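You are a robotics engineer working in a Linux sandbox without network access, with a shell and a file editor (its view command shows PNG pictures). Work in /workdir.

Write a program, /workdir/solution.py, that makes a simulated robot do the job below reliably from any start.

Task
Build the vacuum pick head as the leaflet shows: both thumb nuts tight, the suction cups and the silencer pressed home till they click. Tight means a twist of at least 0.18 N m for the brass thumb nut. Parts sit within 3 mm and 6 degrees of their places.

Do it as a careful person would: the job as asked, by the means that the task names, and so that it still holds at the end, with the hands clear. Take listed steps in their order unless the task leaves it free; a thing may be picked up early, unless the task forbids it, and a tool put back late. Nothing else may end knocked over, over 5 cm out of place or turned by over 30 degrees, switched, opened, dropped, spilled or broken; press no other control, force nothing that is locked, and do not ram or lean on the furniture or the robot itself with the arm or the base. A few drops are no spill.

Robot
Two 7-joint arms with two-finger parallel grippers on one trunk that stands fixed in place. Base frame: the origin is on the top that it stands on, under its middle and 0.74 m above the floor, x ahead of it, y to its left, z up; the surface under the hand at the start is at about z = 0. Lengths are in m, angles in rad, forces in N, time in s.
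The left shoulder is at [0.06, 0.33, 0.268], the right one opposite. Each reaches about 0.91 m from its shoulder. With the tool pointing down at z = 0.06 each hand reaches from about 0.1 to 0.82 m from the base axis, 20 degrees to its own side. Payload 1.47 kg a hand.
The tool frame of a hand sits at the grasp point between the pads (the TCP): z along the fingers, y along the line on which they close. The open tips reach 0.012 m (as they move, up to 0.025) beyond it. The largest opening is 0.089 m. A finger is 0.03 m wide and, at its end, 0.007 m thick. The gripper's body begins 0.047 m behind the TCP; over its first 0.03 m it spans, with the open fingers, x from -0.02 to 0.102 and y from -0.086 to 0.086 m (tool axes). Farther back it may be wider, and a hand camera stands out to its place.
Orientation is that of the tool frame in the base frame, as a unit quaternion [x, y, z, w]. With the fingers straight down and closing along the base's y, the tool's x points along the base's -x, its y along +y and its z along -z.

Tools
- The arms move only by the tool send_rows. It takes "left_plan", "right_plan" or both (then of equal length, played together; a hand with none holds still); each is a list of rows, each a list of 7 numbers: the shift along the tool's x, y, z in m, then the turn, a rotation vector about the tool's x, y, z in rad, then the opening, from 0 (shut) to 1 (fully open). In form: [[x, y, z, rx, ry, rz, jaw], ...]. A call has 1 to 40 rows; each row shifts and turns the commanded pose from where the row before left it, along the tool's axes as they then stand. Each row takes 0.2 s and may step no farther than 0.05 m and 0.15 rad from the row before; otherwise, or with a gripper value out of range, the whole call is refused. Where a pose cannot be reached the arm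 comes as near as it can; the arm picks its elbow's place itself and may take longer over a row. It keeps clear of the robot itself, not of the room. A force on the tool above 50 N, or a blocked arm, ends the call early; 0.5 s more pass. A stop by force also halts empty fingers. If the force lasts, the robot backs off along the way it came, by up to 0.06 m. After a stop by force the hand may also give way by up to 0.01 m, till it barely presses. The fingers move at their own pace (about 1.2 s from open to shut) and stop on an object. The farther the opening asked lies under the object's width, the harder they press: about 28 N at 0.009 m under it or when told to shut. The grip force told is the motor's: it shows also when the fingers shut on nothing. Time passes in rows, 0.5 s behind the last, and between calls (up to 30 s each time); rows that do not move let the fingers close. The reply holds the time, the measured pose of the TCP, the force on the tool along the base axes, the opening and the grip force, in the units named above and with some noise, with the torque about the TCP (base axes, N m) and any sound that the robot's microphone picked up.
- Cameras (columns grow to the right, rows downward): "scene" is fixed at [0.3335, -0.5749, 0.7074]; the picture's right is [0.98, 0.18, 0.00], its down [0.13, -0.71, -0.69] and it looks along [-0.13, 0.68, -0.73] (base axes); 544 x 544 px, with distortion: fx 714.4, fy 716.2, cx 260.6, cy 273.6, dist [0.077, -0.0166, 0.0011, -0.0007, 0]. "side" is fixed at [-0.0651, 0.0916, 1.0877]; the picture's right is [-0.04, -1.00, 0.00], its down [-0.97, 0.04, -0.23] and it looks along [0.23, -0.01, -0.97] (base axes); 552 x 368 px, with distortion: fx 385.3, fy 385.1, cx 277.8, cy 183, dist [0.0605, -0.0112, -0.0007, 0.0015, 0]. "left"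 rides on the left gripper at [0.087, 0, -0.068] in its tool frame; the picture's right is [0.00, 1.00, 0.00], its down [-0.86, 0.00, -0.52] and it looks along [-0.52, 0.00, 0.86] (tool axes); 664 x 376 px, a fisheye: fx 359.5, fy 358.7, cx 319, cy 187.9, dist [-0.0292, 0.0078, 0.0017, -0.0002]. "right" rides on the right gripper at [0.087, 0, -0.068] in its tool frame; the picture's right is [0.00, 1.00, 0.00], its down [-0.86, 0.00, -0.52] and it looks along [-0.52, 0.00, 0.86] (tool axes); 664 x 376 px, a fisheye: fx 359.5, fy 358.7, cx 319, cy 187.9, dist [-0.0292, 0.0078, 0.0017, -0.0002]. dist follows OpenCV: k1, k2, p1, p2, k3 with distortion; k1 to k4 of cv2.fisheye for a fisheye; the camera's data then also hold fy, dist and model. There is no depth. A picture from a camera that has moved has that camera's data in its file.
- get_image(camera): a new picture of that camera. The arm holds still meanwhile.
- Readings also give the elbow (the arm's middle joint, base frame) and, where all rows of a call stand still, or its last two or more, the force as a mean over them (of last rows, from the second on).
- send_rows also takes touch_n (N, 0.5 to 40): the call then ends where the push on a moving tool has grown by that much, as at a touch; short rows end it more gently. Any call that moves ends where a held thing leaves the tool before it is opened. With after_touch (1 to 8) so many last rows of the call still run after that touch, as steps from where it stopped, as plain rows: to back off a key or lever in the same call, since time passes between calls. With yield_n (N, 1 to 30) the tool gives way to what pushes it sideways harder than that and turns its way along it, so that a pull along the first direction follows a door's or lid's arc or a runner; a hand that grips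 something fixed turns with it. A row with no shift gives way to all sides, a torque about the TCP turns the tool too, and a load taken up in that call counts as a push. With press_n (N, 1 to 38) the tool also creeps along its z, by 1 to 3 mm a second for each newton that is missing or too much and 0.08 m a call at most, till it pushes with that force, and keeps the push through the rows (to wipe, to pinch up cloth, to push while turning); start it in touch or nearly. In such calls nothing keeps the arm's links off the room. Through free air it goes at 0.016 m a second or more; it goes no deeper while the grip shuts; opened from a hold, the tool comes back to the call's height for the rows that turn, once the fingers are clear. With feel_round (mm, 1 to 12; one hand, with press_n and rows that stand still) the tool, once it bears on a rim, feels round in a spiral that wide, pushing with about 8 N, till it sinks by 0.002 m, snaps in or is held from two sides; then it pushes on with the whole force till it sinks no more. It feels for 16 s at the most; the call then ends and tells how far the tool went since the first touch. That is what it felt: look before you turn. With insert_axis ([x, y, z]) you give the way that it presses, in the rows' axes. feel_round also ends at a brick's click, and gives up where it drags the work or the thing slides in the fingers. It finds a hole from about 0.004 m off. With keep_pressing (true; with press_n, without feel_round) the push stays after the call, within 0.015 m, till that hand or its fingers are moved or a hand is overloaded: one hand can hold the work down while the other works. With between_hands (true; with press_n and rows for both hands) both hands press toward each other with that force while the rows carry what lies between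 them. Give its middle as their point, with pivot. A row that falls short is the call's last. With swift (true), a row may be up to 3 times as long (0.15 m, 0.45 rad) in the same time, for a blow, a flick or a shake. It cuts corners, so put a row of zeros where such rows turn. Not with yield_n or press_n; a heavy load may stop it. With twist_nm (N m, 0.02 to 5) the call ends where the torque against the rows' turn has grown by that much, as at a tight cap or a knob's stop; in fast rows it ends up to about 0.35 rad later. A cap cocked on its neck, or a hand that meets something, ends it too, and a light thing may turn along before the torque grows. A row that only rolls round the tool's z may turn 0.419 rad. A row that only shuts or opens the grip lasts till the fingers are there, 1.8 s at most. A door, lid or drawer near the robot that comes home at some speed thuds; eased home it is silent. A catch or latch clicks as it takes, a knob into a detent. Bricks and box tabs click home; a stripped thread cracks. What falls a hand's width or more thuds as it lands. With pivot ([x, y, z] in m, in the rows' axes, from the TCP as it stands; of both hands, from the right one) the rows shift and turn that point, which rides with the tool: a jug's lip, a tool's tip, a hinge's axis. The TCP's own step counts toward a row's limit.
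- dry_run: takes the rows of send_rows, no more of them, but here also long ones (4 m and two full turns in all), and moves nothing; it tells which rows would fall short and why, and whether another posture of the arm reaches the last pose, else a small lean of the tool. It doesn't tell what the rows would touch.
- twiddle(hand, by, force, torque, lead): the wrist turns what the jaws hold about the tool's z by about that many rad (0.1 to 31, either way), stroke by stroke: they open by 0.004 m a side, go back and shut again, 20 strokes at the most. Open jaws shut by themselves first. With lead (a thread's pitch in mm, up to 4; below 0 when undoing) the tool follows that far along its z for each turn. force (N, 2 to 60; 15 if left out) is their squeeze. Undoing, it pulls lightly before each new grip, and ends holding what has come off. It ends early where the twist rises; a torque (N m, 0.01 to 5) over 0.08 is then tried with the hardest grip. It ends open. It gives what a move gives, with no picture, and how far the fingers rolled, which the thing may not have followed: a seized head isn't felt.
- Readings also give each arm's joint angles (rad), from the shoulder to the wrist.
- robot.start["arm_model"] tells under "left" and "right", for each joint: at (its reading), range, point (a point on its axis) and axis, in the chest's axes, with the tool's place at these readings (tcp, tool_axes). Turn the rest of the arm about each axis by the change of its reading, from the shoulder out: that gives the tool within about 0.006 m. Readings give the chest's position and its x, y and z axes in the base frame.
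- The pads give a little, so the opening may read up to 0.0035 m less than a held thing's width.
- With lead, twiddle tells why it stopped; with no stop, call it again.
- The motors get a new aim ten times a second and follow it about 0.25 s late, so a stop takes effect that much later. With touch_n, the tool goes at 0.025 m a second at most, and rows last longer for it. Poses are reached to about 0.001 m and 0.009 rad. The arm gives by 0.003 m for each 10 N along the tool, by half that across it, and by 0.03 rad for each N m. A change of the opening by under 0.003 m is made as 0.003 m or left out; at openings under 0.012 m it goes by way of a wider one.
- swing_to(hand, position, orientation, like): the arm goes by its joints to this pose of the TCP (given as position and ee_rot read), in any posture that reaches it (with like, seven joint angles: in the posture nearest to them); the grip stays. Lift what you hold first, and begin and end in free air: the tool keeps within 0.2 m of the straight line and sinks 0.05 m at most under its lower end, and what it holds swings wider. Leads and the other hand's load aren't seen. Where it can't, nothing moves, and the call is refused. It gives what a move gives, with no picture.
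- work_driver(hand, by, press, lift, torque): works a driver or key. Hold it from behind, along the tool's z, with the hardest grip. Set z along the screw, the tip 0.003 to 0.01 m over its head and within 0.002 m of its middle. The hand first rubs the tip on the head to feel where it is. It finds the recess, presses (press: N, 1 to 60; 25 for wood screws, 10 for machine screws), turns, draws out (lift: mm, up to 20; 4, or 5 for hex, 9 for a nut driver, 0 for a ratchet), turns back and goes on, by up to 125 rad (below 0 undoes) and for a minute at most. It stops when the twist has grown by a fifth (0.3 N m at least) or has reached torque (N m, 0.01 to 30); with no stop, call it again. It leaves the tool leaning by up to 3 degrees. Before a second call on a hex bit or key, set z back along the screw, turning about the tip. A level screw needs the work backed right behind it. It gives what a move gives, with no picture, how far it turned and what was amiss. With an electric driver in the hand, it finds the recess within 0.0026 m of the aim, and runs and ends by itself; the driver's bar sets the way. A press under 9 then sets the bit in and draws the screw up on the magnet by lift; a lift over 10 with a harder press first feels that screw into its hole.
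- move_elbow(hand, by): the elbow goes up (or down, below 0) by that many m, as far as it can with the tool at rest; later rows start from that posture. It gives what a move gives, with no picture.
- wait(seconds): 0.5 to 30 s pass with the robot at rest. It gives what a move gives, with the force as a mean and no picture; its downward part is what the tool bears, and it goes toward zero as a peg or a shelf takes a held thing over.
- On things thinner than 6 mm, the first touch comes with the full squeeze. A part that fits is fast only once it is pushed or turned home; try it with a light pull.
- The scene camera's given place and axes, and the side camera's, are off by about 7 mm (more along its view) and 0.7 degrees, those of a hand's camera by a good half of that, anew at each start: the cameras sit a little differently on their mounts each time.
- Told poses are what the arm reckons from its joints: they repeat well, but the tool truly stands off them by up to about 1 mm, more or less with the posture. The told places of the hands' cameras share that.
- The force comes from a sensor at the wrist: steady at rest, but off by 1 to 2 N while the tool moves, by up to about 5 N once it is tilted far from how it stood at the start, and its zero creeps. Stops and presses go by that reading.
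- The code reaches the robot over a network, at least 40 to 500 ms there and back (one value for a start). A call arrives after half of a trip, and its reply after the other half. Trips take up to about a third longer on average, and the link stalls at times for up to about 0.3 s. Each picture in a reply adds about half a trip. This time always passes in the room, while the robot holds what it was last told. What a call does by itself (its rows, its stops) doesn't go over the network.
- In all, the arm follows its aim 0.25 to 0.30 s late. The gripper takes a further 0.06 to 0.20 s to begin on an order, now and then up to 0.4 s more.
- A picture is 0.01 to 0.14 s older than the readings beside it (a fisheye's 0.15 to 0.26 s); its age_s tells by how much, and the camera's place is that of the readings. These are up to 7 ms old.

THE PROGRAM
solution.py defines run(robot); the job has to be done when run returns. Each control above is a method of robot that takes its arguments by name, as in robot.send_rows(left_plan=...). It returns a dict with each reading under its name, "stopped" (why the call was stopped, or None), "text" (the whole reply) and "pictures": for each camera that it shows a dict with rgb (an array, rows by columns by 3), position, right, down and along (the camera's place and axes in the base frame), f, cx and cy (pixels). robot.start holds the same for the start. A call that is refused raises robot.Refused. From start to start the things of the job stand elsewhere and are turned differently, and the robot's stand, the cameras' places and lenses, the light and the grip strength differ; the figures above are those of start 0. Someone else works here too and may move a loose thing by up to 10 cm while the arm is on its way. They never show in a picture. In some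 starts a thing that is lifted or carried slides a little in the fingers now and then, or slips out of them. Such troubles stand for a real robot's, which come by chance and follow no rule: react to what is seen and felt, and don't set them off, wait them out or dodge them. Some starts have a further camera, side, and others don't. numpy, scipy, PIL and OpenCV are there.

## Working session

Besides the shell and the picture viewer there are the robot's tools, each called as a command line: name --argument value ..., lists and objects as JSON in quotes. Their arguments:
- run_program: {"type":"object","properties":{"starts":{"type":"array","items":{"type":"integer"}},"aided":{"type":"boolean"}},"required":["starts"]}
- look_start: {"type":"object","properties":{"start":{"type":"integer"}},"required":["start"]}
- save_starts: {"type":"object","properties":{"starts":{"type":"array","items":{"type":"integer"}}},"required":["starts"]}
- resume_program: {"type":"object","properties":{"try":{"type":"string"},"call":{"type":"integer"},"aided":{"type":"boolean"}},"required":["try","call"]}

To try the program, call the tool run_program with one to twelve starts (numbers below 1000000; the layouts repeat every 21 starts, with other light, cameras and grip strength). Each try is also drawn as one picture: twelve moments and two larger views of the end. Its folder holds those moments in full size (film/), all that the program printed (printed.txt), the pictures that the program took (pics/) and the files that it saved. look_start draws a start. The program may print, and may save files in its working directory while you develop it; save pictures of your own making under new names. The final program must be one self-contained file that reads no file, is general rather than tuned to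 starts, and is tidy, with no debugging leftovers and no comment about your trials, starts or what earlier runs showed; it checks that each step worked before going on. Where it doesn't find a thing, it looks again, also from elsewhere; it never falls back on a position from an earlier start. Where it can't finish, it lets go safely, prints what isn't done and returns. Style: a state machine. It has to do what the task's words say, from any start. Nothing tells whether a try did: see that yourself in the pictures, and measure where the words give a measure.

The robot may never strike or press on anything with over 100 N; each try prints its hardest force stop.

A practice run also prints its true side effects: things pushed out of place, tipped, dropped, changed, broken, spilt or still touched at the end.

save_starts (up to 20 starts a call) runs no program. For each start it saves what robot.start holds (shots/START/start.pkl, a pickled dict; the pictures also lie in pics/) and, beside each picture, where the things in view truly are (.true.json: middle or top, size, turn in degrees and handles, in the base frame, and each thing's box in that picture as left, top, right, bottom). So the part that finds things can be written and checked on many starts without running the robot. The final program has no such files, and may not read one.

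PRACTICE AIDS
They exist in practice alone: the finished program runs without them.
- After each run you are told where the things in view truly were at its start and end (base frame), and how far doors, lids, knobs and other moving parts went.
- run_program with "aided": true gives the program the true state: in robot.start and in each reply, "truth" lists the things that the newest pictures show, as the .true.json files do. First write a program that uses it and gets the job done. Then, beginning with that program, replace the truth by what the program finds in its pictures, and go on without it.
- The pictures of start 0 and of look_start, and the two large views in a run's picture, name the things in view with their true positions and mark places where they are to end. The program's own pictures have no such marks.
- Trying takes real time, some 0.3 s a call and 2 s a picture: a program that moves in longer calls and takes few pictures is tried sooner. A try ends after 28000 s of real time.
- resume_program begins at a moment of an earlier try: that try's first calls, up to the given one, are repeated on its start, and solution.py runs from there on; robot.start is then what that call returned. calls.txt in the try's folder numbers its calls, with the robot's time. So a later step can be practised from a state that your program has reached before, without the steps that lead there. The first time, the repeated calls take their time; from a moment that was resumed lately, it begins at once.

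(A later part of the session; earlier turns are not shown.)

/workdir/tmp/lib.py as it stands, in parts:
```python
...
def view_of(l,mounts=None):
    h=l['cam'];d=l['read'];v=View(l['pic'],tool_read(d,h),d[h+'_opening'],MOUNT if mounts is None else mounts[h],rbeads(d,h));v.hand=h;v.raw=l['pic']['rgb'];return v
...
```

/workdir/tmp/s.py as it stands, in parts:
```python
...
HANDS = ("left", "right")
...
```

```bash
cd /workdir; cat dev/c_sight.py; cat tmp/lib.py
```

```text
# ------------------------------------------------------------------- sight

MOUNT = np.array([[0, -.8559, -.51716, .08657], [1, 0, 0, 0], [0, -.51716, .8559, -.0683], [0, 0, 0, 1]])
TABLE_GREEN = np.array([0.72, 1.0, 0.84])
CHANNELS = {"pale": (1, 0, 0), "dark": (0, -1, 0), "blue": (-.5, -.5, 1), "gold": (.5, .5, -1)}
COMPASS = circle(0, 1.0, 0.0, 20)[:, :2]
COARSE = 4  # pixels for each cell of a coarse picture


class View:
    """A hand camera's picture, balanced on the table's green, with what the robot itself hides."""

    def __init__(self, picture, tool, opening, mount, robot_beads):
        self.focal = np.array([picture["f"], picture["fy"]])
        self.centre = np.array([picture["cx"], picture["cy"]])
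        self.bend = np.r_[picture["dist"][3::-1], 1.0]
        self.size = np.array(picture["rgb"].shape[1::-1])
        self.tool, self.opening, self.robot_beads = tool, opening, robot_beads
        self.aim(mount)
        self.balance(cv2.GaussianBlur(picture["rgb"].astype(np.float32), (0, 0), 0.7))

    def aim(self, mount):
        self.frame = self.tool @ mount
        self.into, self.eye = inverse(self.frame), self.frame[:3, 3]
        cells = [np.arange((COARSE - 1) / 2, size, COARSE) for size in self.size]
        self.coarse_rays = self.rays(np.stack(np.meshgrid(*cells), -1))
        self.cover = np.full(self.size[::-1], np.inf, np.float32)
        fingers = place_beads(self.tool, finger_beads(self.opening))
        for spheres, in_front in ((self.robot_beads, False), (fingers, True)):
            far = np.linalg.norm(spheres[:, :3] - self.eye, axis=1)
            spots, ahead = self.project(spheres[:, :3]), carry(self.into, spheres[:, :3])[:, 2] / far
            for n in np.argsort(-far):
                if ahead[n] > 0.2:
                    radius = self.focal[0] * spheres[n, 3] / far[n] * (1.3 - 0.25 * ahead[n]) + 3
                    cv2.circle(self.cover, spots[n].round().astype(int), int(radius),
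                               0.0 if in_front else far[n] - 0.3 * spheres[n, 3], -1)

    def balance(self, rgb):
        """Scale the colours so that the table has its known green, and sort the pixels by colour."""
        coarse = cv2.resize(rgb, self.coarse_rays.shape[1::-1], interpolation=cv2.INTER_AREA) + 1
        x, y, _ = np.moveaxis(self.on_level(self.coarse_rays, 0.0), -1, 0)
        coarse = coarse[(np.abs(x - 0.22) < 0.3) & (np.abs(y) < 0.85)]
        tint, centre = np.log(coarse / coarse[:, 1:2] / TABLE_GREEN), np.zeros(3)
        for spread in (0.22, 0.14, 0.08):
            green = np.linalg.norm(tint - centre, axis=1) < spread
            if green.sum() < 50:
                raise Trouble("the table is not in the picture")
            centre = np.median(tint[green], axis=0)
        self.rgb = rgb / np.float32(np.exp(centre) * np.median(coarse[green, 1]))
        red, green, blue = np.moveaxis(cv2.GaussianBlur(self.rgb, (0, 0), 0.7) + np.float32(0.04), -1, 0)
        warm, cold = np.log(red / green / 0.73), np.log(blue / green / 0.845)
        plain = (warm > 0.13) & (warm < 0.65) & (np.abs(cold - 0.1) < 0.35)
        masks = {"table": (warm < 0.11) & (warm > -0.3) & (np.abs(cold) < 0.1) & (green > 0.3),
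                 "blue": (cold - warm > 0.55) & (cold > 0.3),
                 "gold": (cold < -0.38) & (warm > 0.0) & (warm < 0.95),
                 "red": warm > 0.95,
                 "pale": plain & (red > 0.95),
                 "dark": plain & (green < 0.75)}
        self.masks = {colour: mask.astype(np.uint8) for colour, mask in masks.items()}

    def project(self, points):
        seen = carry(self.into, points)
        aside = np.hypot(seen[..., 0], seen[..., 1]) + 1e-12
        angle = np.minimum(np.arctan2(aside, seen[..., 2]), 1.5)
        scale = angle * np.polyval(self.bend, angle ** 2) / aside
        return seen[..., :2] * scale[..., None] * self.focal + self.centre

    def rays(self, spots):
        plane = (spots - self.centre) / self.focal
        angle = bent = np.linalg.norm(plane, axis=-1, keepdims=True)
        for _ in range(4):
            angle = bent / np.polyval(self.bend, angle ** 2)
        return np.concatenate([unit(plane) * np.sin(angle), np.cos(angle)], -1) @ self.frame[:3, :3].T

    def on_level(self, rays, z):
        return self.eye + rays * (self.eye[2] - z) / np.maximum(-rays[..., 2:], 0.05)

    @staticmethod
    def sample(image, spots, how=cv2.INTER_NEAREST):
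        return cv2.remap(image, spots.astype(np.float32), None, how)

    def shows(self, points, solids):
        """Which points lie in the picture, hidden neither by the robot nor by these bodies."""
        spots, far = self.project(points), np.linalg.norm(points - self.eye, axis=-1)
        inside = np.all((spots > 4) & (spots < self.size - 5), axis=-1)
        return (inside & (self.sample(self.cover, spots[None])[0] > far)
                & (solids.depth(self.eye, unit(points - self.eye)) > far - 0.002))

    def outline(self, kind, frame):
        """Points on a kind's edges as they would show here, with outward directions and channels."""
        out = []
        for rim in kind.rims:
            shown = dot(carry(inverse(frame), self.eye) - rim.points, rim.outward) > 0
            points = rim.points - np.outer(shown, rim.sink * UP)
            spots, ahead, beside = self.project(carry(frame, np.stack(
                [points, points + 1e-4 * rim.along, points + 1e-4 * rim.outward])))
            normals = unit(ahead - spots)[:, ::-1] * [1, -1]
            out.append((points, normals * np.sign(dot(normals, beside - spots))[:, None], rim.colour))
        for colour, cloud in kind.knobs:
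            out.append((cloud[np.argmax(self.project(carry(frame, cloud)) @ COMPASS.T, 0)], COMPASS, colour))
        return (carry(frame, np.vstack([points for points, _, _ in out])),
                np.vstack([normals for _, normals, _ in out]),
                np.vstack([np.tile(CHANNELS[colour], (len(points), 1)) for points, _, colour in out]))

    def edges(self, spots, normals, channels, reach):
        """How far along each normal its channel falls most steeply, in pixels; nan where it doesn't."""
        steps = np.arange(-reach - 1.5, reach + 1.6, 0.5)
        lines, aside = spots[:, None] + steps[:, None] * normals[:, None], normals[:, None, ::-1] * [1, -1]
        colours = sum(self.sample(self.rgb, lines + side * aside, cv2.INTER_LINEAR) for side in (-1, 0, 1))
        profile = dot(colours, channels[:, None]) / 3
        fall = profile[:, :-4] - profile[:, 4:]
        before, here, after, steps = fall[:, :-2], fall[:, 1:-1], fall[:, 2:], steps[3:-3]
        worth = (here >= before) * (here > after) * (here > 0.06) * here * np.exp(-(steps / reach) ** 2)
        best = np.arange(len(spots)), np.argmax(worth, axis=1)
        nudge = 0.25 * (before - after)[best] / np.minimum((before - 2 * here + after)[best], -1e-6)
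        return np.where(worth[best] > 0, steps[best[1]] + nudge, np.nan)

    def stencil(self, cloud, origin=(0, 0), size=None):
        """The outline of a cloud of points, filled, in the picture or in a window of it."""
        image = np.zeros(self.size[::-1] if size is None else size, np.uint8)
        corners = np.round(8 * (self.project(cloud) - origin)).astype(np.int32)
        return cv2.fillConvexPoly(image, cv2.convexHull(corners), 1, shift=3)


@dataclass
class Fit:
    frame: np.ndarray
    quality: float  # share of the edge points in view that lie on an edge of the picture
    shown: float    # share of the edge points that are in view


def fit(sights, frame, slack, reaches, others, hinge=None, close=1.2):
    """Move a frame till the members' edges in each (view, members) lie on those of the picture.

    It moves along and about the axes of hinge, about as far as slack says for each of the six.
    """
    hinge = shifted(np.eye(4), frame[:3, 3]) if hinge is None else hinge
    slack, moved, start = np.asarray(slack, float), np.zeros(6), inverse(hinge) @ frame
    for reach in reaches:
        matches, shown = [], []
        for view, members in sights:
            for n, (kind, place) in enumerate(members):
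                points, normals, channels = view.outline(kind, frame @ place)
                above = Solids([(kind, frame @ place) for kind, place in members[n + 1:]])
                shown.append(view.shows(points, others + above))
                points, normals, channels = points[shown[-1]], normals[shown[-1]], channels[shown[-1]]
                if len(points):
                    spots = view.project(points)
                    goals = dot(spots, normals) + view.edges(spots, normals, channels, reach)
                    matches.append((view, carry(start @ inverse(frame), points), normals, goals))
        if not matches:
            return Fit(frame, 0.0, 0.0)
        for _ in range(3):
            slopes, misses = [], []
            for view, local, normals, goals in matches:
                points = carry(pose(moved[:3], moved[3:]), local)
                reached = dot(view.project(carry(hinge, points + 1e-5 * np.eye(4, 3)[:, None])), normals)
                pull = (reached[:3] - reached[3]).T / 1e-5
                slopes.append(np.c_[pull, np.cross(points - moved[:3], pull)] * slack)
                misses.append(np.nan_to_num(goals - reached[3], nan=1e3))
            slopes, misses = np.vstack(slopes), np.concatenate(misses)
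            weighted = slopes.T / (1 + (misses / (0.3 * reach)) ** 2) ** 2 / max(0.5 * reach, 1.0) ** 2
            moved += slack * np.linalg.solve(weighted @ slopes + np.eye(6),
                                             weighted @ misses - moved / np.maximum(slack, 1e-9))
        frame = hinge @ pose(moved[:3], moved[3:]) @ start
    return Fit(frame, np.mean(np.abs(misses) < close), np.mean(np.concatenate(shown)))


def finger_edges(opening):
    """The edges of the dark fingers that their hand's camera sees against the table."""
    y, z = opening / 2, tip(opening)
    lines = [((.0143, y + .0025, z + .0002), (.0143, y + .005, z + .0002), 4, UP),
             ((.0143, y + .0063, z - .002), (.0143, y + .0063, z - .014), 6, (0, 1, 0))]
    if opening > 0.045:
        lines += [((-.011, y, z - .0009), (.009, y, z - .0009), 6, (0, -1, 0)),
                  ((-.0143, y, z - .005), (-.0143, y, z - .025), 6, (0, -1, 0))]
    rims = [Rim("dark", np.linspace(a, b, count) * flip, unit(np.subtract(b, a)) * flip, flip * outward)
            for a, b, count, outward in lines for flip in np.array([[1, 1, 1], [1, -1, 1]])]
    return Kind("fingers", "dark", [block(0, 0, 0, 0, 0, 0)], rims)


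def calibrate(views):
    """Where a camera truly sits on its hand, from views of the fingers at several openings."""
    sights = []
    for view in views:
        view = copy.copy(view)
        view.tool = np.eye(4)
        view.aim(MOUNT)
        view.cover[:] = np.inf
        sights.append((view, [(finger_edges(view.opening), np.eye(4))]))
    starts = [pose(shift) for shift in itertools.product((-.004, 0, .004), repeat=3)]
    slack = [.005] * 3 + [.003] * 3
    rough = max((fit(sights, start, slack[:3] + [0] * 3, (10, 5), Solids([]), MOUNT, 2.0) for start in starts),
                key=lambda found: found.quality)
    found = fit(sights, rough.frame, slack, (4, 2, 2), Solids([]), MOUNT)
    if found.quality < 0.5:
        raise Trouble("the fingers do not show where they should")
    return inverse(found.frame) @ MOUNT


# ------------------------------------------------------- finding flat things

CELL = 0.004
GRID = np.stack(np.meshgrid(np.arange(-0.36, 0.68, CELL), np.arange(-1.0, 1.0, CELL), indexing="ij"), -1)


def from_above(views, z, solids, colours):
    """For each cell of the grid at a height: the share of the views in which it has each colour."""
    shares, total = np.zeros((len(colours),) + GRID.shape[:2], np.float32), np.zeros(GRID.shape[:2])
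    for view in views:
        span = 1.5 * view.eye[2]
        window = tuple(slice(*np.clip((np.array([-span, span]) + at - first) / CELL, 0, 999).astype(int))
                       for at, first in zip(view.eye, GRID[0, 0]))
        points = np.dstack([GRID[window], np.full(total[window].shape, z)])
        spots, far = view.project(points), np.linalg.norm(points - view.eye, axis=-1)
        free = np.isinf(solids.depth(view.eye, view.coarse_rays)).astype(np.uint8)
        weight = view.sample(free, spots / COARSE - 0.4) * (view.sample(view.cover, spots) > far) / far ** 4
        total[window] += weight
        for share, colour in zip(shares, colours):
            share[window] += weight * view.sample(view.masks[colour], spots)
    return dict(zip(colours, shares / np.float32(total + 1e-9))), total > 0


def likely_places(members, views, solids, count=4):
    """Scores and frames at which the members' coloured rectangles agree best with the views."""
    face = [(colour, x + place[0, 3], y, half_x, half_y) for kind, place in members
            for colour, x, y, half_x, half_y in kind.face if colour != "table" or kind is members[0][0]]
    colours = sorted({colour for colour, *_ in face if colour})
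    top, place = [(kind, place) for kind, place in members if kind.face and kind is not FILTER or kind is members[0][0]][-1]
    low = 0.014 if members[0][0] is GASKET else 0.007 if members[0][0] is PLATE else 0.0
    shares, seen = from_above(views, top.top + place[2, 3] + low, solids, colours)
    if not seen.any():
        return []
    window = ndimage.find_objects(seen.astype(int))[0]
    layers = {colour: (share - shares[top.colour if colour == "table" else "table"])[window]
              for colour, share in shares.items()}
    for colour in {"blue", "gold"} & set(colours):
        layers[colour] = np.minimum(2 * cv2.dilate(shares[colour][window], np.ones((3, 3))), 1)
    span = int(max(np.hypot(abs(x) + half_x, abs(y) + half_y) for _, x, y, half_x, half_y in face) / CELL) + 1
    cells = np.dstack(np.mgrid[-span:span + 1, -span:span + 1]) * CELL
    yaws = rad(np.arange(0, 360 if members[0][0] in (MANIFOLD, EASEL) else 180, 5))
    scores = []
    for yaw in yaws:
        local, paint = cells @ about(2, yaw)[:2, :2], np.full(cells.shape[:2], -1)
        for colour, x, y, half_x, half_y in face:
            inside = np.all(np.abs(local - [x, y]) <= [half_x, half_y], axis=-1)
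            paint[inside] = colours.index(colour) if colour else -1
        kernels = [(colour, np.float32(paint == n)) for n, colour in enumerate(colours) if n in paint]
        scores.append(sum(cv2.filter2D(layers[colour], -1, kernel / kernel.sum(), borderType=cv2.BORDER_CONSTANT)
                          for colour, kernel in kernels) / len(kernels))
    best, turn = np.max(scores, axis=0), np.argmax(scores, axis=0)
    out = []
    for _ in range(count):
        cell = np.unravel_index(np.argmax(best), best.shape)
        out.append((best[cell], flat(*GRID[window][cell], yaws[turn[cell]], low)))
        best[np.linalg.norm(GRID[window] - GRID[window][cell], axis=-1) < 0.03] = -1
    return out
import pickle,sys,time,glob,os
sys.path.insert(0,'/workdir/tmp');from mont import mont
exec(''.join(open(f).read() for f in sorted(glob.glob('/workdir/dev/[a-f]_*.py'))))
def tool_read(d,h): return pose(d[h+'_position'],Rotation.from_quat(d[h+'_ee_rot']).as_rotvec())
def rbeads(d,h):
    o=OTHER[h];T,b=arm_at(o,d[o+'_joint angles']);own=arm_at(h,d[h+'_joint angles'])[1][BEAD_LINK<3]
    return np.vstack([POST_BEADS,base_beads('left'),base_beads('right'),b,own,place_beads(T,BODY_BEADS)])
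def view_of(l,mounts=None):
    h=l['cam'];d=l['read'];v=View(l['pic'],tool_read(d,h),d[h+'_opening'],MOUNT if mounts is None else mounts[h],rbeads(d,h));v.hand=h;v.raw=l['pic']['rgb'];return v
PAL={'table':(0,90,0),'blue':(255,80,0),'gold':(0,220,255),'red':(0,0,255),'pale':(255,255,255),'dark':(120,0,120)}
def classes(v):
    im=np.full(v.raw.shape,60,np.uint8)
    for c,m in v.masks.items(): im[m>0]=PAL[c]
    im[np.isfinite(v.cover)]//=2
    return im
def draw(v,members,im=None,K=1,col=(255,0,255)):
    if im is None: im=cv2.resize(v.raw[...,::-1],None,fx=K,fy=K,interpolation=cv2.INTER_CUBIC)
    for kind,F in members:
        p,n,c=v.outline(kind,F);ok=v.shows(p,Solids([]))
        for u in v.project(p[ok]) if ok.any() else []: cv2.circle(im,tuple(np.round((u+.5)*K-.5).astype(int)),K//2,col,-1)
    return im
```

```bash
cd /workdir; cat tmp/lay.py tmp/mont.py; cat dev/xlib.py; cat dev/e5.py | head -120
```

```text
import json,pickle,numpy as np,glob,cv2
def things(s):
    th={}
    for f in glob.glob(f'shots/{s}/pics/*.true.json'):
        for t in json.load(open(f))['things']:
            k=(t['name'],tuple(t['centre']))
            if k not in th: th[k]=t
    return list(th.values())
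if __name__=='__main__':
  col={'sintered filter':(200,230,240),'hard gasket':(0,0,255),'cup plate':(160,160,160),'brass thumb nut':(0,140,200),'suction cup':(255,100,0),'plug-in silencer':(0,255,255),'pick head leaflet':(255,200,255),'peg board':(255,255,255),'plate rest':(200,200,100),'vacuum manifold':(0,0,0)}
  tiles=[]
  for s in range(21):
    d=pickle.load(open(f'shots/{s}/start.pkl','rb'))
    S=370
    im=np.full((330,660,3),(70,110,70),np.uint8)
    P=lambda x,y:(int(330-y*S),int(250-x*S))
    for y in(0.33,-0.33): cv2.circle(im,P(0.06,y),int(0.063*S),(230,230,230),-1)
    cv2.circle(im,P(0,0),3,(0,0,0),-1)
    T=things(s)
    for t in sorted(T,key=lambda t:t['centre'][2]):
        c=np.array(t['centre'][:2]);a=np.radians(t['yaw']);u=np.array([np.cos(a),np.sin(a)]);v=np.array([-u[1],u[0]])
        q=[P(*(c+u*i*t['size'][0]/2+v*j*t['size'][1]/2)) for i,j in((1,1),(1,-1),(-1,-1),(-1,1))]
        if t['name'] in('plate rest','pick head leaflet'): cv2.polylines(im,[np.array(q)],True,col[t['name']],1)
        else: cv2.fillPoly(im,[np.array(q)],col[t['name']])
        if t['tilt']>1: cv2.putText(im,str(t['tilt']),P(*c),0,0.4,(255,0,255),1)
        if t['name']=='vacuum manifold': cv2.circle(im,P(*(c+u*0.115)),4,(255,100,0),-1)
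    for h in('left','right'): cv2.drawMarker(im,P(*d[h+'_position'][:2]),(0,255,0))
    cv2.putText(im,f"{s} n={len(T)} {'side' if 'side' in d['pictures'] else ''}",(5,15),0,0.5,(255,255,255),1)
    cv2.rectangle(im,(0,0),(659,329),(0,0,0),1)
    tiles.append(im)
  cv2.imwrite('tmp/map.png',np.vstack([np.hstack(tiles[i*3:i*3+3]) for i in range(7)]))
import sys,cv2,numpy as np
def mont(fs,out,cols=2,scale=1.0):
    ims=[cv2.imread(f) if isinstance(f,str) else f for f in fs]
    for f,i in zip(fs,ims):
        if isinstance(f,str): cv2.putText(i,f.split('/')[-1][:-4],(3,14),0,0.5,(0,255,255),1)
    h=max(i.shape[0] for i in ims);w=max(i.shape[1] for i in ims)
    rows=-(-len(ims)//cols)
    M=np.zeros((rows*h,cols*w,3),np.uint8)
    for k,i in enumerate(ims): M[k//cols*h:k//cols*h+i.shape[0],k%cols*w:k%cols*w+i.shape[1]]=i
    if scale!=1: M=cv2.resize(M,None,fx=scale,fy=scale,interpolation=cv2.INTER_CUBIC if scale>1 else cv2.INTER_AREA)
    cv2.imwrite(out,M)
if __name__=='__main__': mont(sys.argv[3:],'/workdir/tmp/m.png',int(sys.argv[1]),float(sys.argv[2]))
import pickle
class X:
    def __init__(s,robot):
        s.r=robot; s.last=robot.start; s.jaw={h:min(1,robot.start[h+'_opening']/0.0888) for h in HANDS}; s.log=[]; s.truth={}; s.note(robot.start)
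    def note(s,r):
        if r.get('truth'): s.truth=r['truth']
    def find(s,name): return [t for t in s.truth if name in t['name']]
    def tool(s,h): return pose(s.last[h+'_position'],Rotation.from_quat(s.last[h+'_ee_rot']).as_rotvec())
    def rows(s,h,way,jaw=None,step=0.045,rs=0.14):
        T=s.tool(h); out=[]
        j=s.jaw[h] if jaw is None else jaw
        for Q in way:
            rv=turn_of(inverse(T)@Q); d=Q[:3,3]-T[:3,3]; R=T[:3,:3]
            n=int(max(1,np.ceil(np.linalg.norm(d)/step),np.ceil(np.linalg.norm(rv)/rs)))
            for i in range(n):
                out.append([*map(float,R.T@(d/n)),*map(float,rv/n),j]); R=R@Rotation.from_rotvec(rv/n).as_matrix()
            T=Q
        return out
    def call(s,name,quiet=False,**k):
        try: r=getattr(s.r,name)(**k)
        except s.r.Refused as e:
            print(name,'REFUSED',e); return None
        if 'left_position' in r: s.last=r
        s.note(r)
        if not quiet or r.get('stopped') or 'out of reach' in r['text']:
            ex=[l for l in r['text'].split('\n') if not l.startswith(('left_','right_','chest','head','left joints','right joints'))]
            h=k.get('hand') or ('left' if 'left_plan' in k else 'right')
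            print(name,h[0],r.get('stopped'),ex,*[r.get(h+'_'+a) for a in('position','force','wrist_torque','opening','grip_force')])
        return r
    def go(s,h,way,w=None,step=0.045,rs=0.14,quiet=False,**k):
        if w is not None: s.jaw[h]=min(1,w/0.0888)
        rows=s.rows(h,way,None,step,rs)
        for i in range(0,len(rows),40):
            r=s.call('send_rows',quiet,**{h+'_plan':rows[i:i+40]},**k)
            if r is None or r['stopped']: break
        return r
    def arc(s,h,goal,w=None,top=None,quiet=True):
        a=to_polar(h,s.tool(h),s.last[h+'_joint angles'][6])
        b=to_polar(h,goal,posture(h,goal)[0][6]) if np.ndim(goal)==2 else np.array(goal)
        P=[a,b]
        if top: P=[a,np.r_[a[:2],max(top,a[2]),a[3:]],np.r_[b[:2],max(top,b[2]),b[3:]],b]
        way=[]
        for u,v in zip(P,P[1:]):
            T=from_polar(h,np.linspace(u,v,30)); D=inverse(T[:-1])@T[1:]
            n=int(np.ceil(max(np.linalg.norm(D[:,:3,3],axis=1).max()/.044,np.linalg.norm(turn_of(D),axis=1).max()/.135)*29))
            way+=list(from_polar(h,np.linspace(u,v,n+1)[1:]))
        return s.go(h,way,w,quiet=quiet)
    def by(s,h,d,**k): return s.go(h,[shifted(s.tool(h),d)],**k)
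    def grip(s,h,w,quiet=False):
        s.jaw[h]=min(1,w/0.0888)
        return s.call('send_rows',quiet,**{h+'_plan':[[0,0,0,0,0,0,s.jaw[h]]]})
    def still(s,h,n,**k): return s.call('send_rows',**{h+'_plan':[[0,0,0,0,0,0,s.jaw[h]]]*n},**k)
    def pic(s,c,tag=''):
        r=s.call('get_image',quiet=True,camera=c)
        s.log.append(dict(cam=c,tag=tag,pic=r['pictures'][c],read={k:v for k,v in s.last.items() if k not in('pictures','truth','text')},truth=r.get('truth')))
    def save(s): pickle.dump(s.log,open('log.pkl','wb'))
PARK=[.4,-1.55,.35,0,0,0]
def tip(w): return .011+np.sqrt(.055**2-(w/2-.009)**2)-.04204
def reset(x,h):
    T=x.tool(h); q=posture(h,T)[0]
    if abs(np.array(x.last[h+'_joint angles'])-q).max()>.3:
        x.call('swing_to',True,hand=h,position=list(map(float,T[:3,3])),orientation=list(map(float,Rotation.from_matrix(T[:3,:3]).as_quat())),like=list(map(float,q)))
def settle(x,h,T):
    for k in range(3):
        x.go(h,[T],quiet=True,step=.02); e=inverse(T)@x.tool(h)
        if np.linalg.norm(e[:3,3])<.0003 and np.linalg.norm(turn_of(e))<.003: break
    print(' settle',k,(e[:3,3]*1000).round(1),(turn_of(e)*1000).round(1))
def pick(x,h,p,yaw,w,tipz,op=.02):
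    T=tool_at([*p,tipz+tip(w)],yaw); x.arc(h,shifted(T,[0,0,.08]),w+op,top=.13); reset(x,h); settle(x,h,shifted(T,[0,0,.03])); settle(x,h,T); x.grip(h,0); x.by(h,[0,0,.06],step=.02); x.pic(h,'held')
import os,time
class Y(X):
    def __init__(s,r):
        super().__init__(r); s.cmd={h:X.tool(s,h) for h in HANDS}
    def rows(s,h,way,jaw=None,step=0.045,rs=0.14):
        m=s.tool; s.tool=lambda h:s.cmd[h]; out=X.rows(s,h,way,jaw,step,rs); del s.tool; return out
    def go(s,h,way,w=None,step=0.045,rs=0.14,quiet=True,**k):
        a=s.cmd[h]; r=X.go(s,h,way,w,step,rs,quiet,**k); b=way[-1]
        if r is None: return r
        if r['stopped'] or 'press_n' in k:
            d=unit(b[:3,3]-a[:3,3]); b=shifted(a,d*dot(s.tool(h)[:3,3]-a[:3,3],d))
        s.cmd[h]=b; return r
    def by(s,h,d,**k): return s.go(h,[shifted(s.cmd[h],d)],**k)
    def swing(s,h,T):
        r=s.call('swing_to',True,hand=h,position=list(map(float,T[:3,3])),orientation=list(map(float,Rotation.from_matrix(T[:3,:3]).as_quat())),like=list(map(float,posture(h,T)[0])))
        if r: s.cmd[h]=T
        return r
    def err(s,h,tag=''):
        T=s.tool(h);C=s.cmd[h]; print(tag,'err',((T[:3,3]-C[:3,3])*1000).round(1),(turn_of(T@inverse(C))*1000).round(0),s.last['clock'])
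    def call(s,name,quiet=False,**k):
        try: r=getattr(s.r,name)(**k)
        except s.r.Refused as e:
            print(name,'REFUSED',e); return None
        if 'left_position' in r: s.last=r
        s.note(r)
        ex={a:b for a,b in r.items() if not a.startswith(('left_','right_','chest','head','left joints','right joints')) and a not in('text','truth','pictures','stopped','clock')}
        if not quiet or r.get('stopped') or 'out of reach' in r['text'] or ex:
            h=k.get('hand') or ('left' if 'left_plan' in k else 'right')
            st=r.get('stopped'); st='touch' if st and 'changed by as much' in st else st
            print(name,h[0],r.get('clock'),st,ex,*[r.get(h+'_'+a) for a in('position','force','wrist_torque','opening','grip_force')])
        return r
def tip(w): return .011+np.sqrt(.055**2-(w/2-.009)**2)-.04204
def pick(x,h,p,yaw,w,tipz,op=.02,lean=0,to=0):
    T=tool_at([*p,tipz+tip(w)],yaw,lean); U=T@pose([0,0,-.07]); x.arc(h,U,w+op,top=.13); x.swing(h,U); x.go(h,[T],step=.02); x.err(h,'pick'); x.grip(h,to); x.by(h,[0,0,.06],step=.03); return T
def show(x,n,near=None):
    print([(t['centre'],t['yaw'],t['tilt']) for t in x.find(n) if near is None or np.hypot(*(np.array(t['centre'][:2])-near))<.08])
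def begin(robot,h):
    x=Y(robot)
    for g in HANDS: x.by(g,[0,0,max(0.001,.3-x.cmd[g][2,3])])
    x.arc(OTHER[h],PARK); return x
def A(robot):
    h='right';x=begin(robot,h)
    T=tool_at([.33,-.3,.12],rad(0)); x.arc(h,shifted(T,[0,0,.03])); x.swing(h,T); x.err(h,'swing')
    x.still(h,3,quiet=True);x.err(h,'still')
    for d in [.0003]*6+[-.0003]*6: x.by(h,[d,0,0]); x.err(h,f'dx{d}')
    for d in [.0003]*4+[-.0003]*4: x.by(h,[0,d,0]); x.err(h,f'dy{d}')
    for d in ([0,0,.02],[0,0,-.02],[0,0,-.005],[0,0,-.005],[.02,0,0],[0,0,-.01],[-.02,0,0],[0,0,-.01],[0,.02,0],[0,0,-.01],[0,-.02,0],[0,0,-.01],[0,0,.05]): x.by(h,d); x.err(h,f'{d}')
    x.still(h,10,quiet=True);x.err(h,'still')
    for k in range(3):
        x.by(h,[.03*np.cos(2*k),.03*np.sin(2*k),.02]); x.swing(h,T); x.err(h,'swing'); x.by(h,[0,0,-.02],step=.004,touch_n=3); x.err(h,'slow down')
    for a in (.003,.003,.003,.003,-.003,-.003,-.003,-.003,.1,-.1): x.go(h,[x.cmd[h]@about(2,a)]); x.err(h,f'roll{a}')
def barb(k):
    a=-1.35946; return np.array([.38998,-.56141])+.025*k*np.array([np.cos(a),np.sin(a)])
def B(robot,feel=False):
    h='right';x=begin(robot,h); yaw=-1.35946+np.pi/2*0
    for cup,k,offs in (((.391,-.172),0,(.003,.002,.001)),((.309,.145),1,(.002,0))):
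        T=pick(x,h,cup,rad(0),.015,.004); x.pic(h,'heldcup'); z0=T[2,3]+.02
        x.arc(h,tool_at([*barb(k),z0+.03],yaw),top=.1); x.swing(h,tool_at([*barb(k),z0+.02],yaw))
        for off in offs:
            x.go(h,[tool_at([*(barb(k)+[off,0]),z0+.004],yaw)],step=.01); x.err(h)
            x.by(h,[0,0,-.016],step=.002,touch_n=3); d=z0-x.tool(h)[2,3]; print('cup off',off,'depth',round(d,4))
            if feel:
                x.still(h,5,press_n=20,feel_round=4); print(round(z0-x.tool(h)[2,3],4),x.last['text'][:400]); x.cmd[h]=x.tool(h); break
            if d>.002: break
        x.pic(h,'on')
        if not feel:
            for n in range(7):
                x.by(h,[0,0,-.002],quiet=False)
                if x.last[h+'_force'][2]>28: break
        x.pic(h,'pressed'); show(x,'cup',barb(k)); x.by(h,[0,0,.008],step=.002,touch_n=12,quiet=False); x.pic(h); show(x,'cup',barb(k))
        x.grip(h,.03); x.by(h,[0,0,.07]); x.pic(h); show(x,'cup',barb(k))
    x.save()
def C(robot):
    h='right';x=begin(robot,h); yaw=rad(30); lean=rad(-25)
    p=np.array([.061,.052,.028]); T=tool_at(p,yaw,lean); U=T@pose([0,0,-.09]); x.arc(h,U,.035,top=.2); x.swing(h,U); x.pic(h); x.go(h,[T],step=.02); x.grip(h,0); x.by(h,[.03,.01,.06]); x.pic(h,'heldsil')
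    P=np.array([.24,-.1135]); z0=.028+.024; yaw=rad(45)
    x.arc(h,tool_at([*P,z0+.03],yaw,lean),top=.12); x.swing(h,tool_at([*P,z0+.02],yaw,lean))
    for off in (.003,.002,.001,0):
        x.go(h,[tool_at([*(P+[off,0]),z0+.004],yaw,lean)],step=.01); x.err(h)
        x.by(h,[0,0,-.018],step=.002,touch_n=3); d=z0-x.tool(h)[2,3]; print('sil off',off,'depth',round(d,4))
        if d>.002: break
    x.pic(h,'on')
    for n in range(9):
        x.by(h,[0,0,-.002],quiet=False)
        if x.last[h+'_force'][2]>28: break
    x.pic(h,'pressed'); show(x,'silencer'); x.by(h,[0,0,.01],step=.002,touch_n=12,quiet=False); x.grip(h,.03); x.by(h,[0,0,.07]); x.pic(h); show(x,'silencer'); x.save()
def D(robot):
    h='left';x=begin(robot,h); yaw=rad(-121)
    T=pick(x,h,(.208,.075),yaw+np.pi,.022,.0065); x.pic(h,'heldfilter')
    P=np.array([.19,-.185-.0245]); z0=T[2,3]+.024; yaw=rad(90)
    x.arc(h,tool_at([*P,z0+.05],yaw),top=.12); x.swing(h,tool_at([*P,z0+.04],yaw)); x.pic(h)
    for off in ((.003,0),(.002,0),(0,.003),(0,.002),(.0012,0),(0,0)):
        x.go(h,[tool_at([*(P+off),z0+.004],yaw)],step=.01); x.err(h)
        x.by(h,[0,0,-.016],step=.002,touch_n=3); d=z0-x.tool(h)[2,3]; print('filter off',off,'depth',round(d,4))
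    x.pic(h,'on'); x.grip(h,.032); x.by(h,[0,0,.07]); x.pic(h); show(x,'filter'); x.save()
def E(robot):
    h='right';x=begin(robot,h)
    pick(x,h,(.2401,-.19),rad(90),.048,.006)
    x.go(h,[tool_at([.32,-.19,.006+tip(.048)+.006],rad(90))]); x.by(h,[0,0,-.012],step=.002,touch_n=3); x.grip(h,.07); x.by(h,[0,0,.1]); x.pic(h); show(x,'manifold')
    C=np.array(x.find('manifold')[0]['centre'][:2])+[0,-.0245]
    for p,yaw,tz,dz in (((.2256,-.5839),1.59507-np.pi,.013,-.001),((.38998,-.56141),-1.35946,.002,.002)):
        pick(x,h,p,yaw,.048,tz); z0=.048+tip(.048)+dz
        x.arc(h,tool_at([*C,z0+.03],rad(-90)),top=.12); x.swing(h,tool_at([*C,z0+.02],rad(-90))); x.by(h,[0,0,-.016],step=.01); x.err(h)
        x.by(h,[0,0,-.016 if tz>.01 else -.03],step=.002,touch_n=3); print('depth',round(z0-x.tool(h)[2,3],4)); x.grip(h,.066); x.by(h,[0,0,.08])
    pick(x,h,(.28875,-.04686),rad(60),.028,.003)
    z0=.048+tip(.028)+.003; S=C+[0,-.097]
    T=tool_at([*S,z0+.02],rad(150)); x.arc(h,shifted(T,[0,0,.01]),top=.12); x.swing(h,T); x.by(h,[0,0,-.016],step=.01); x.err(h)
    x.by(h,[0,0,-.012],step=.001,touch_n=3); print('depth',round(z0-x.tool(h)[2,3],4),x.last["right joints allow a turn about the tool's z of"])
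    for k in range(10):
        j=x.jaw[h]; r=x.call('send_rows',right_plan=[[0,0,.00125*.4/6.283,0,0,.4,j]]*13,twist_nm=.15)
        if r['stopped']: break
        x.jaw[h]=j=.038/.0888
        x.call('send_rows',True,right_plan=[[0,0,0,0,0,0,j]]+[[0,0,0,0,0,-.4,j]]*13+[[0,0,0,0,0,0,0]]); x.jaw[h]=0
    x.pic(h); show(x,'nut',S); show(x,'manifold')
    for k in range(3): x.call('send_rows',right_plan=[[0,0,0,0,0,.03,0]]*4+[[0,0,0,0,0,0,0]]*3)
    x.pic(h); show(x,'nut',S); show(x,'manifold'); x.grip(h,.04); x.cmd[h]=x.tool(h); x.by(h,[0,0,.07]); x.pic(h); x.save()
def run(robot):
    if np.hypot(*(np.array([t for t in robot.start['truth'] if 'filter' in t['name']][0]['centre'][:2])-[.208,.075]))<.01: print('D'); return D(robot)
    for k,f in enumerate([E,A,B,C,lambda r:B(r,True)]):
        try: os.mkdir(f'/workdir/tmp/ticket{k}')
```

View /workdir/tmp/map.png

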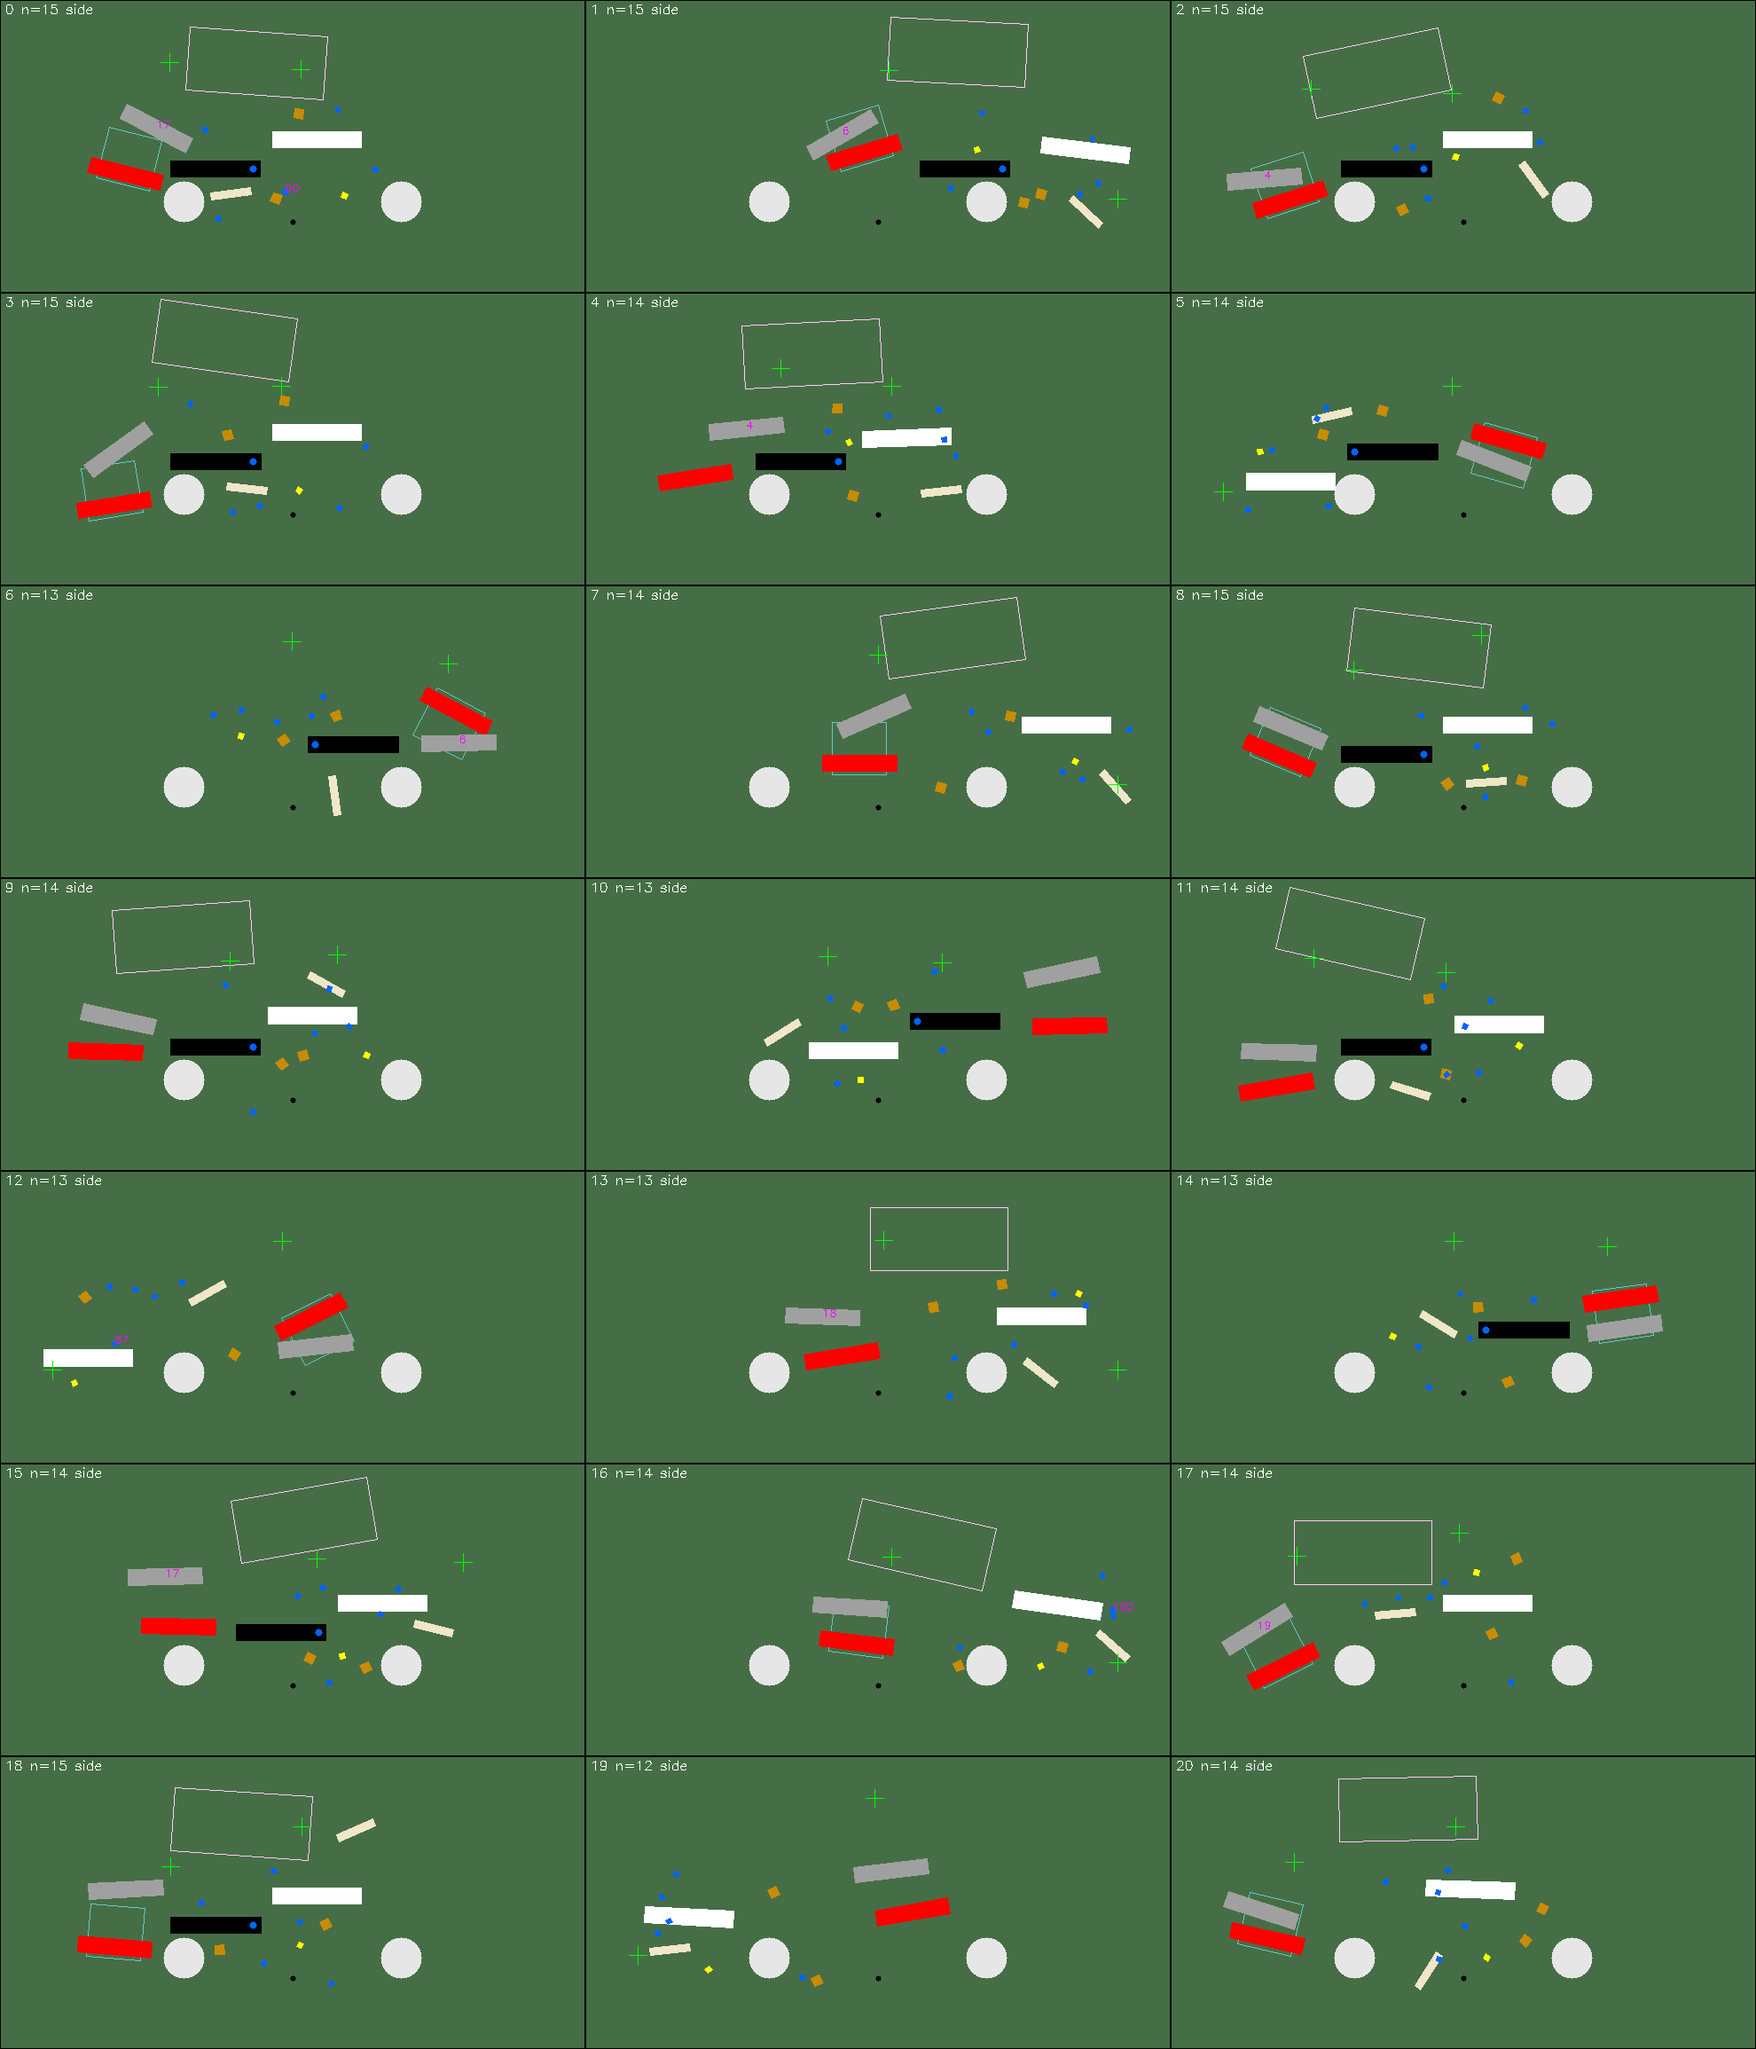

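View /workdir/start0/pics/000_scene.png

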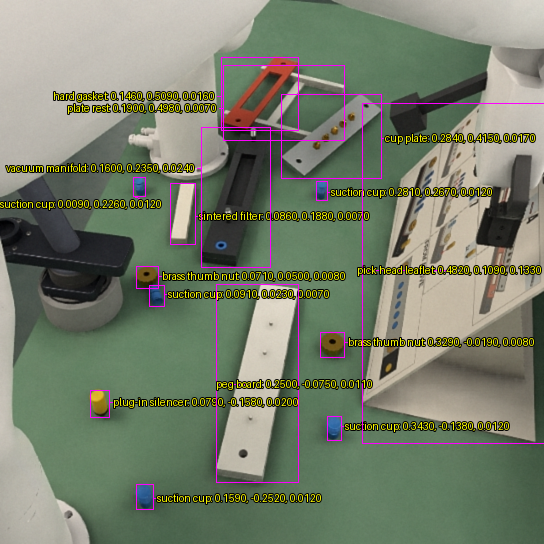

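```bash
cd /workdir; cat runs/008_start73/printed.txt | cut -c1-260 | tail -32; ls runs/008_start73; python - <<'E'
import pickle
d=pickle.load(open('shots/0/start.pkl','rb'))
print([k for k in d]); print({k:(v if not hasattr(v,'shape') or v.size<10 else v.shape) for k,v in d['pictures']['left'].items()})
import json
print(open('shots/0/pics/'+sorted(__import__('os').listdir('shots/0/pics'))[2]).read()[:900])
E
```

```text
dy-0.0003 err [0.4 0.1 0.2] [-4. -0. -4.] 33.2
dy-0.0003 err [ 0.  -0.3  0.2] [-4. -0. -2.] 34.1
[0, 0, 0.02] err [ 0.1 -0.4  0.1] [-4. -2. -2.] 34.9
[0, 0, -0.02] err [-0.1  0.1 -0.3] [-4.  2. -4.] 35.8
[0, 0, -0.005] err [ 0.1  0.1 -0.1] [-4.  2. -4.] 36.7
[0, 0, -0.005] err [-0.2  0.5 -0.1] [-4. -0. -4.] 37.5
[0.02, 0, 0] err [1.  0.1 0.1] [-4. -0. -4.] 38.4
[0, 0, -0.01] err [-0.5 -0.1  0.1] [-4. -0. -4.] 39.2
[-0.02, 0, 0] err [-0.1 -0.3 -0.4] [-4. -2. -2.] 40.1
[0, 0, -0.01] err [ 0.  -0.1 -0.5] [-4.  2. -2.] 40.9
[0, 0.02, 0] err [-0.4  0.2 -0.2] [-6. -0. -4.] 41.8
[0, 0, -0.01] err [ 0.1 -0.   0.1] [-4. -0. -4.] 42.6
[0, -0.02, 0] err [0.1 0.  0.1] [-2. -0. -2.] 43.5
[0, 0, -0.01] err [-0.1  0.1 -0.1] [-4.  2. -4.] 44.3
[0, 0, 0.05] err [-0.2 -0.2  0.5] [-4. -4. -4.] 45.4
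still err [-0.2 -0.1  0.3] [-4. -0. -4.] 48.0
swing err [0.  0.3 0.4] [-4. -2. -2.] 49.9
slow down err [0.3 0.  0.4] [-4. -0. -4.] 51.7
swing err [ 0.5 -0.2  0.2] [-2. -0. -4.] 53.5
slow down err [0.3 0.1 0.3] [-4. -0. -4.] 55.3
swing err [ 0.3 -0.1  0.3] [-6.  2. -2.] 57.1
slow down err [ 0.1  0.1 -0.3] [-4. -0. -4.] 59.0
roll0.003 err [ 0.2  0.1 -0.1] [-4.  0. -1.] 59.8
roll0.003 err [ 0.2  0.1 -0.1] [-4.  0.  2.] 60.7
roll0.003 err [ 0.2  0.1 -0.1] [-4.  0. -3.] 61.5
roll0.003 err [ 0.2  0.1 -0.1] [-4.  0.  0.] 62.4
roll-0.003 err [ 0.2  0.1 -0.1] [-4.  0. -3.] 63.2
roll-0.003 err [ 0.2  0.1 -0.1] [-4.  0. -6.] 64.1
roll-0.003 err [ 0.2  0.1 -0.2] [-4.  0.  1.] 65.0
roll-0.003 err [ 0.2  0.1 -0.2] [-4. -0. -4.] 65.8
roll0.1 err [ 0.2  0.1 -0.2] [-4.  0. -2.] 66.7
roll-0.1 err [ 0.2  0.2 -0.3] [-4.  0.  0.] 67.5
calls.txt
film
film.png
pics
printed.txt
solution.py
['stopped', 'text', 'clock', 'left_position', 'left_ee_rot', 'left_force', 'left_wrist_torque', 'left_opening', 'left_grip_force', 'left_joint angles', 'left_elbow', 'right_position', 'right_ee_rot', 'right_force', 'right_wrist_torque', 'right_opening', 'right_grip_force', 'right_joint angles', 'right_elbow', 'chest position', 'chest axes', 'pictures', 'arm_model']
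{'position': array([0.3985, 0.3733, 0.3457]), 'right': array([-1.9e-03,  1.0e+00, -5.0e-04]), 'down': array([0.8571, 0.0019, 0.5151]), 'along': array([ 5.151e-01,  5.000e-04, -8.571e-01]), 'f': 359.5, 'cx': 319.0, 'cy': 187.9, 'fy': 358.7, 'dist': array([-0.0292,  0.0078,  0.0017, -0.0002]), 'model': 'fisheye', 'age_s': 0.173, 'rgb': (376, 664, 3)}
{"time_s": 0.0, "things": [{"name": "sintered filter", "centre": [0.086, 0.188, 0.007], "size": [0.122, 0.022, 0.013], "yaw": 98.0, "tilt": 0, "foot_top_z": [0.0, 0.013]}, {"name": "hard gasket", "centre": [0.146, 0.509, 0.016], "size": [0.226, 0.048, 0.004], "yaw": -104.0, "tilt": 0, "foot_top_z": [0.014, 0.018], "box": [498, -183, 569, -144]}, {"name": "cup plate", "centre": [0.284, 0.415, 0.017], "size": [0.226, 0.048, 0.02], "yaw": 62.0, "tilt": 17, "foot_top_z": [0.0, 0.033], "box": [229, -188, 500, -31]}, {"name": "brass thumb nut", "centre": [0.329, -0.019, 0.008], "size": [0.028, 0.028, 0.016], "yaw": -9.0, "tilt": 0, "foot_top_z": [0.0, 0.016], "box": [-19, -28, 14, 12]}, {"name": "brass thumb nut", "centre": [0.071, 0.05, 0.008], "size": [0.028, 0.028, 0.016], "yaw": 70.0, "tilt": 0, "foot_top_z": [0.0, 0.016]}, {"name": "suction cup", "centre": [0.009, 0.226, 0.012], "size": [
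```

```bash
cd /workdir; cat > tmp/t7.py <<'E'
exec(open('tmp/lib.py').read())
for r in ['005_start0','005_start5','006_start10','007_start10']:
    L=pickle.load(open(f'runs/{r}/log.pkl','rb'))
    out=[]
    for l in L:
        if l['cam'] not in HANDS: continue
        try: v=view_of(l)
        except Trouble: continue
        g=np.median(l['pic']['rgb'].reshape(-1,3)[::50]/ (v.rgb.reshape(-1,3)[::50]+1e-6),0)
        out.append(f"{l['cam'][0]}{g[1]:.0f}/{g[0]/g[1]:.2f}/{g[2]/g[1]:.2f}")
    print(r,' '.join(out))
E
python tmp/t7.py
```

```text
005_start0 l160/1.07/0.97 l135/1.04/0.96 l140/1.04/0.96 l144/1.05/0.98 r136/1.08/0.97 r118/1.06/0.96 r125/1.05/0.95 r140/1.06/0.97
005_start5 l119/1.01/1.02 l132/1.00/1.02 l148/1.01/1.02 l141/1.00/1.02 r120/1.02/1.02 r125/1.02/1.02 r74/1.14/1.19 r68/1.14/1.19
006_start10 r116/1.04/0.97 r118/1.04/0.97 r123/1.04/0.97 r130/1.06/0.98 r107/1.05/0.98 r117/1.05/0.97 r118/1.05/0.97 r117/1.05/0.97 r132/1.05/0.97 r133/1.06/0.98 r135/1.04/0.97 r120/1.06/0.97 r126/1.05/0.97 r116/1.05/0.97 r129/1.04/0.97 r129/1.06/0.98 r111/1.08/0.99 l104/1.05/0.93 l115/1.06/0.93 l108/1.05/0.93 l107/1.05/0.93 l116/1.06/0.93 l113/1.05/0.93 l107/1.05/0.93 l105/1.05/0.93 l112/1.08/0.93 l118/1.09/0.94 l106/1.06/0.93 l98/1.06/0.93 l102/1.05/0.93 l105/1.06/0.93 l126/1.07/0.93 l117/1.06/0.93 l113/1.06/0.93 l109/1.06/0.93 l111/1.06/0.93 l121/1.06/0.93
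007_start10 r117/1.05/0.97 r122/1.05/0.97 r125/1.07/0.98 r100/1.06/0.98 r122/1.05/0.97 r128/1.08/0.99 r109/1.06/0.99 r119/1.05/0.98 r125/1.05/0.97 r109/1.04/0.97 r119/1.05/0.97 r107/1.06/0.98 r113/1.06/0.98 r105/1.04/0.97 r125/1.04/0.97
```

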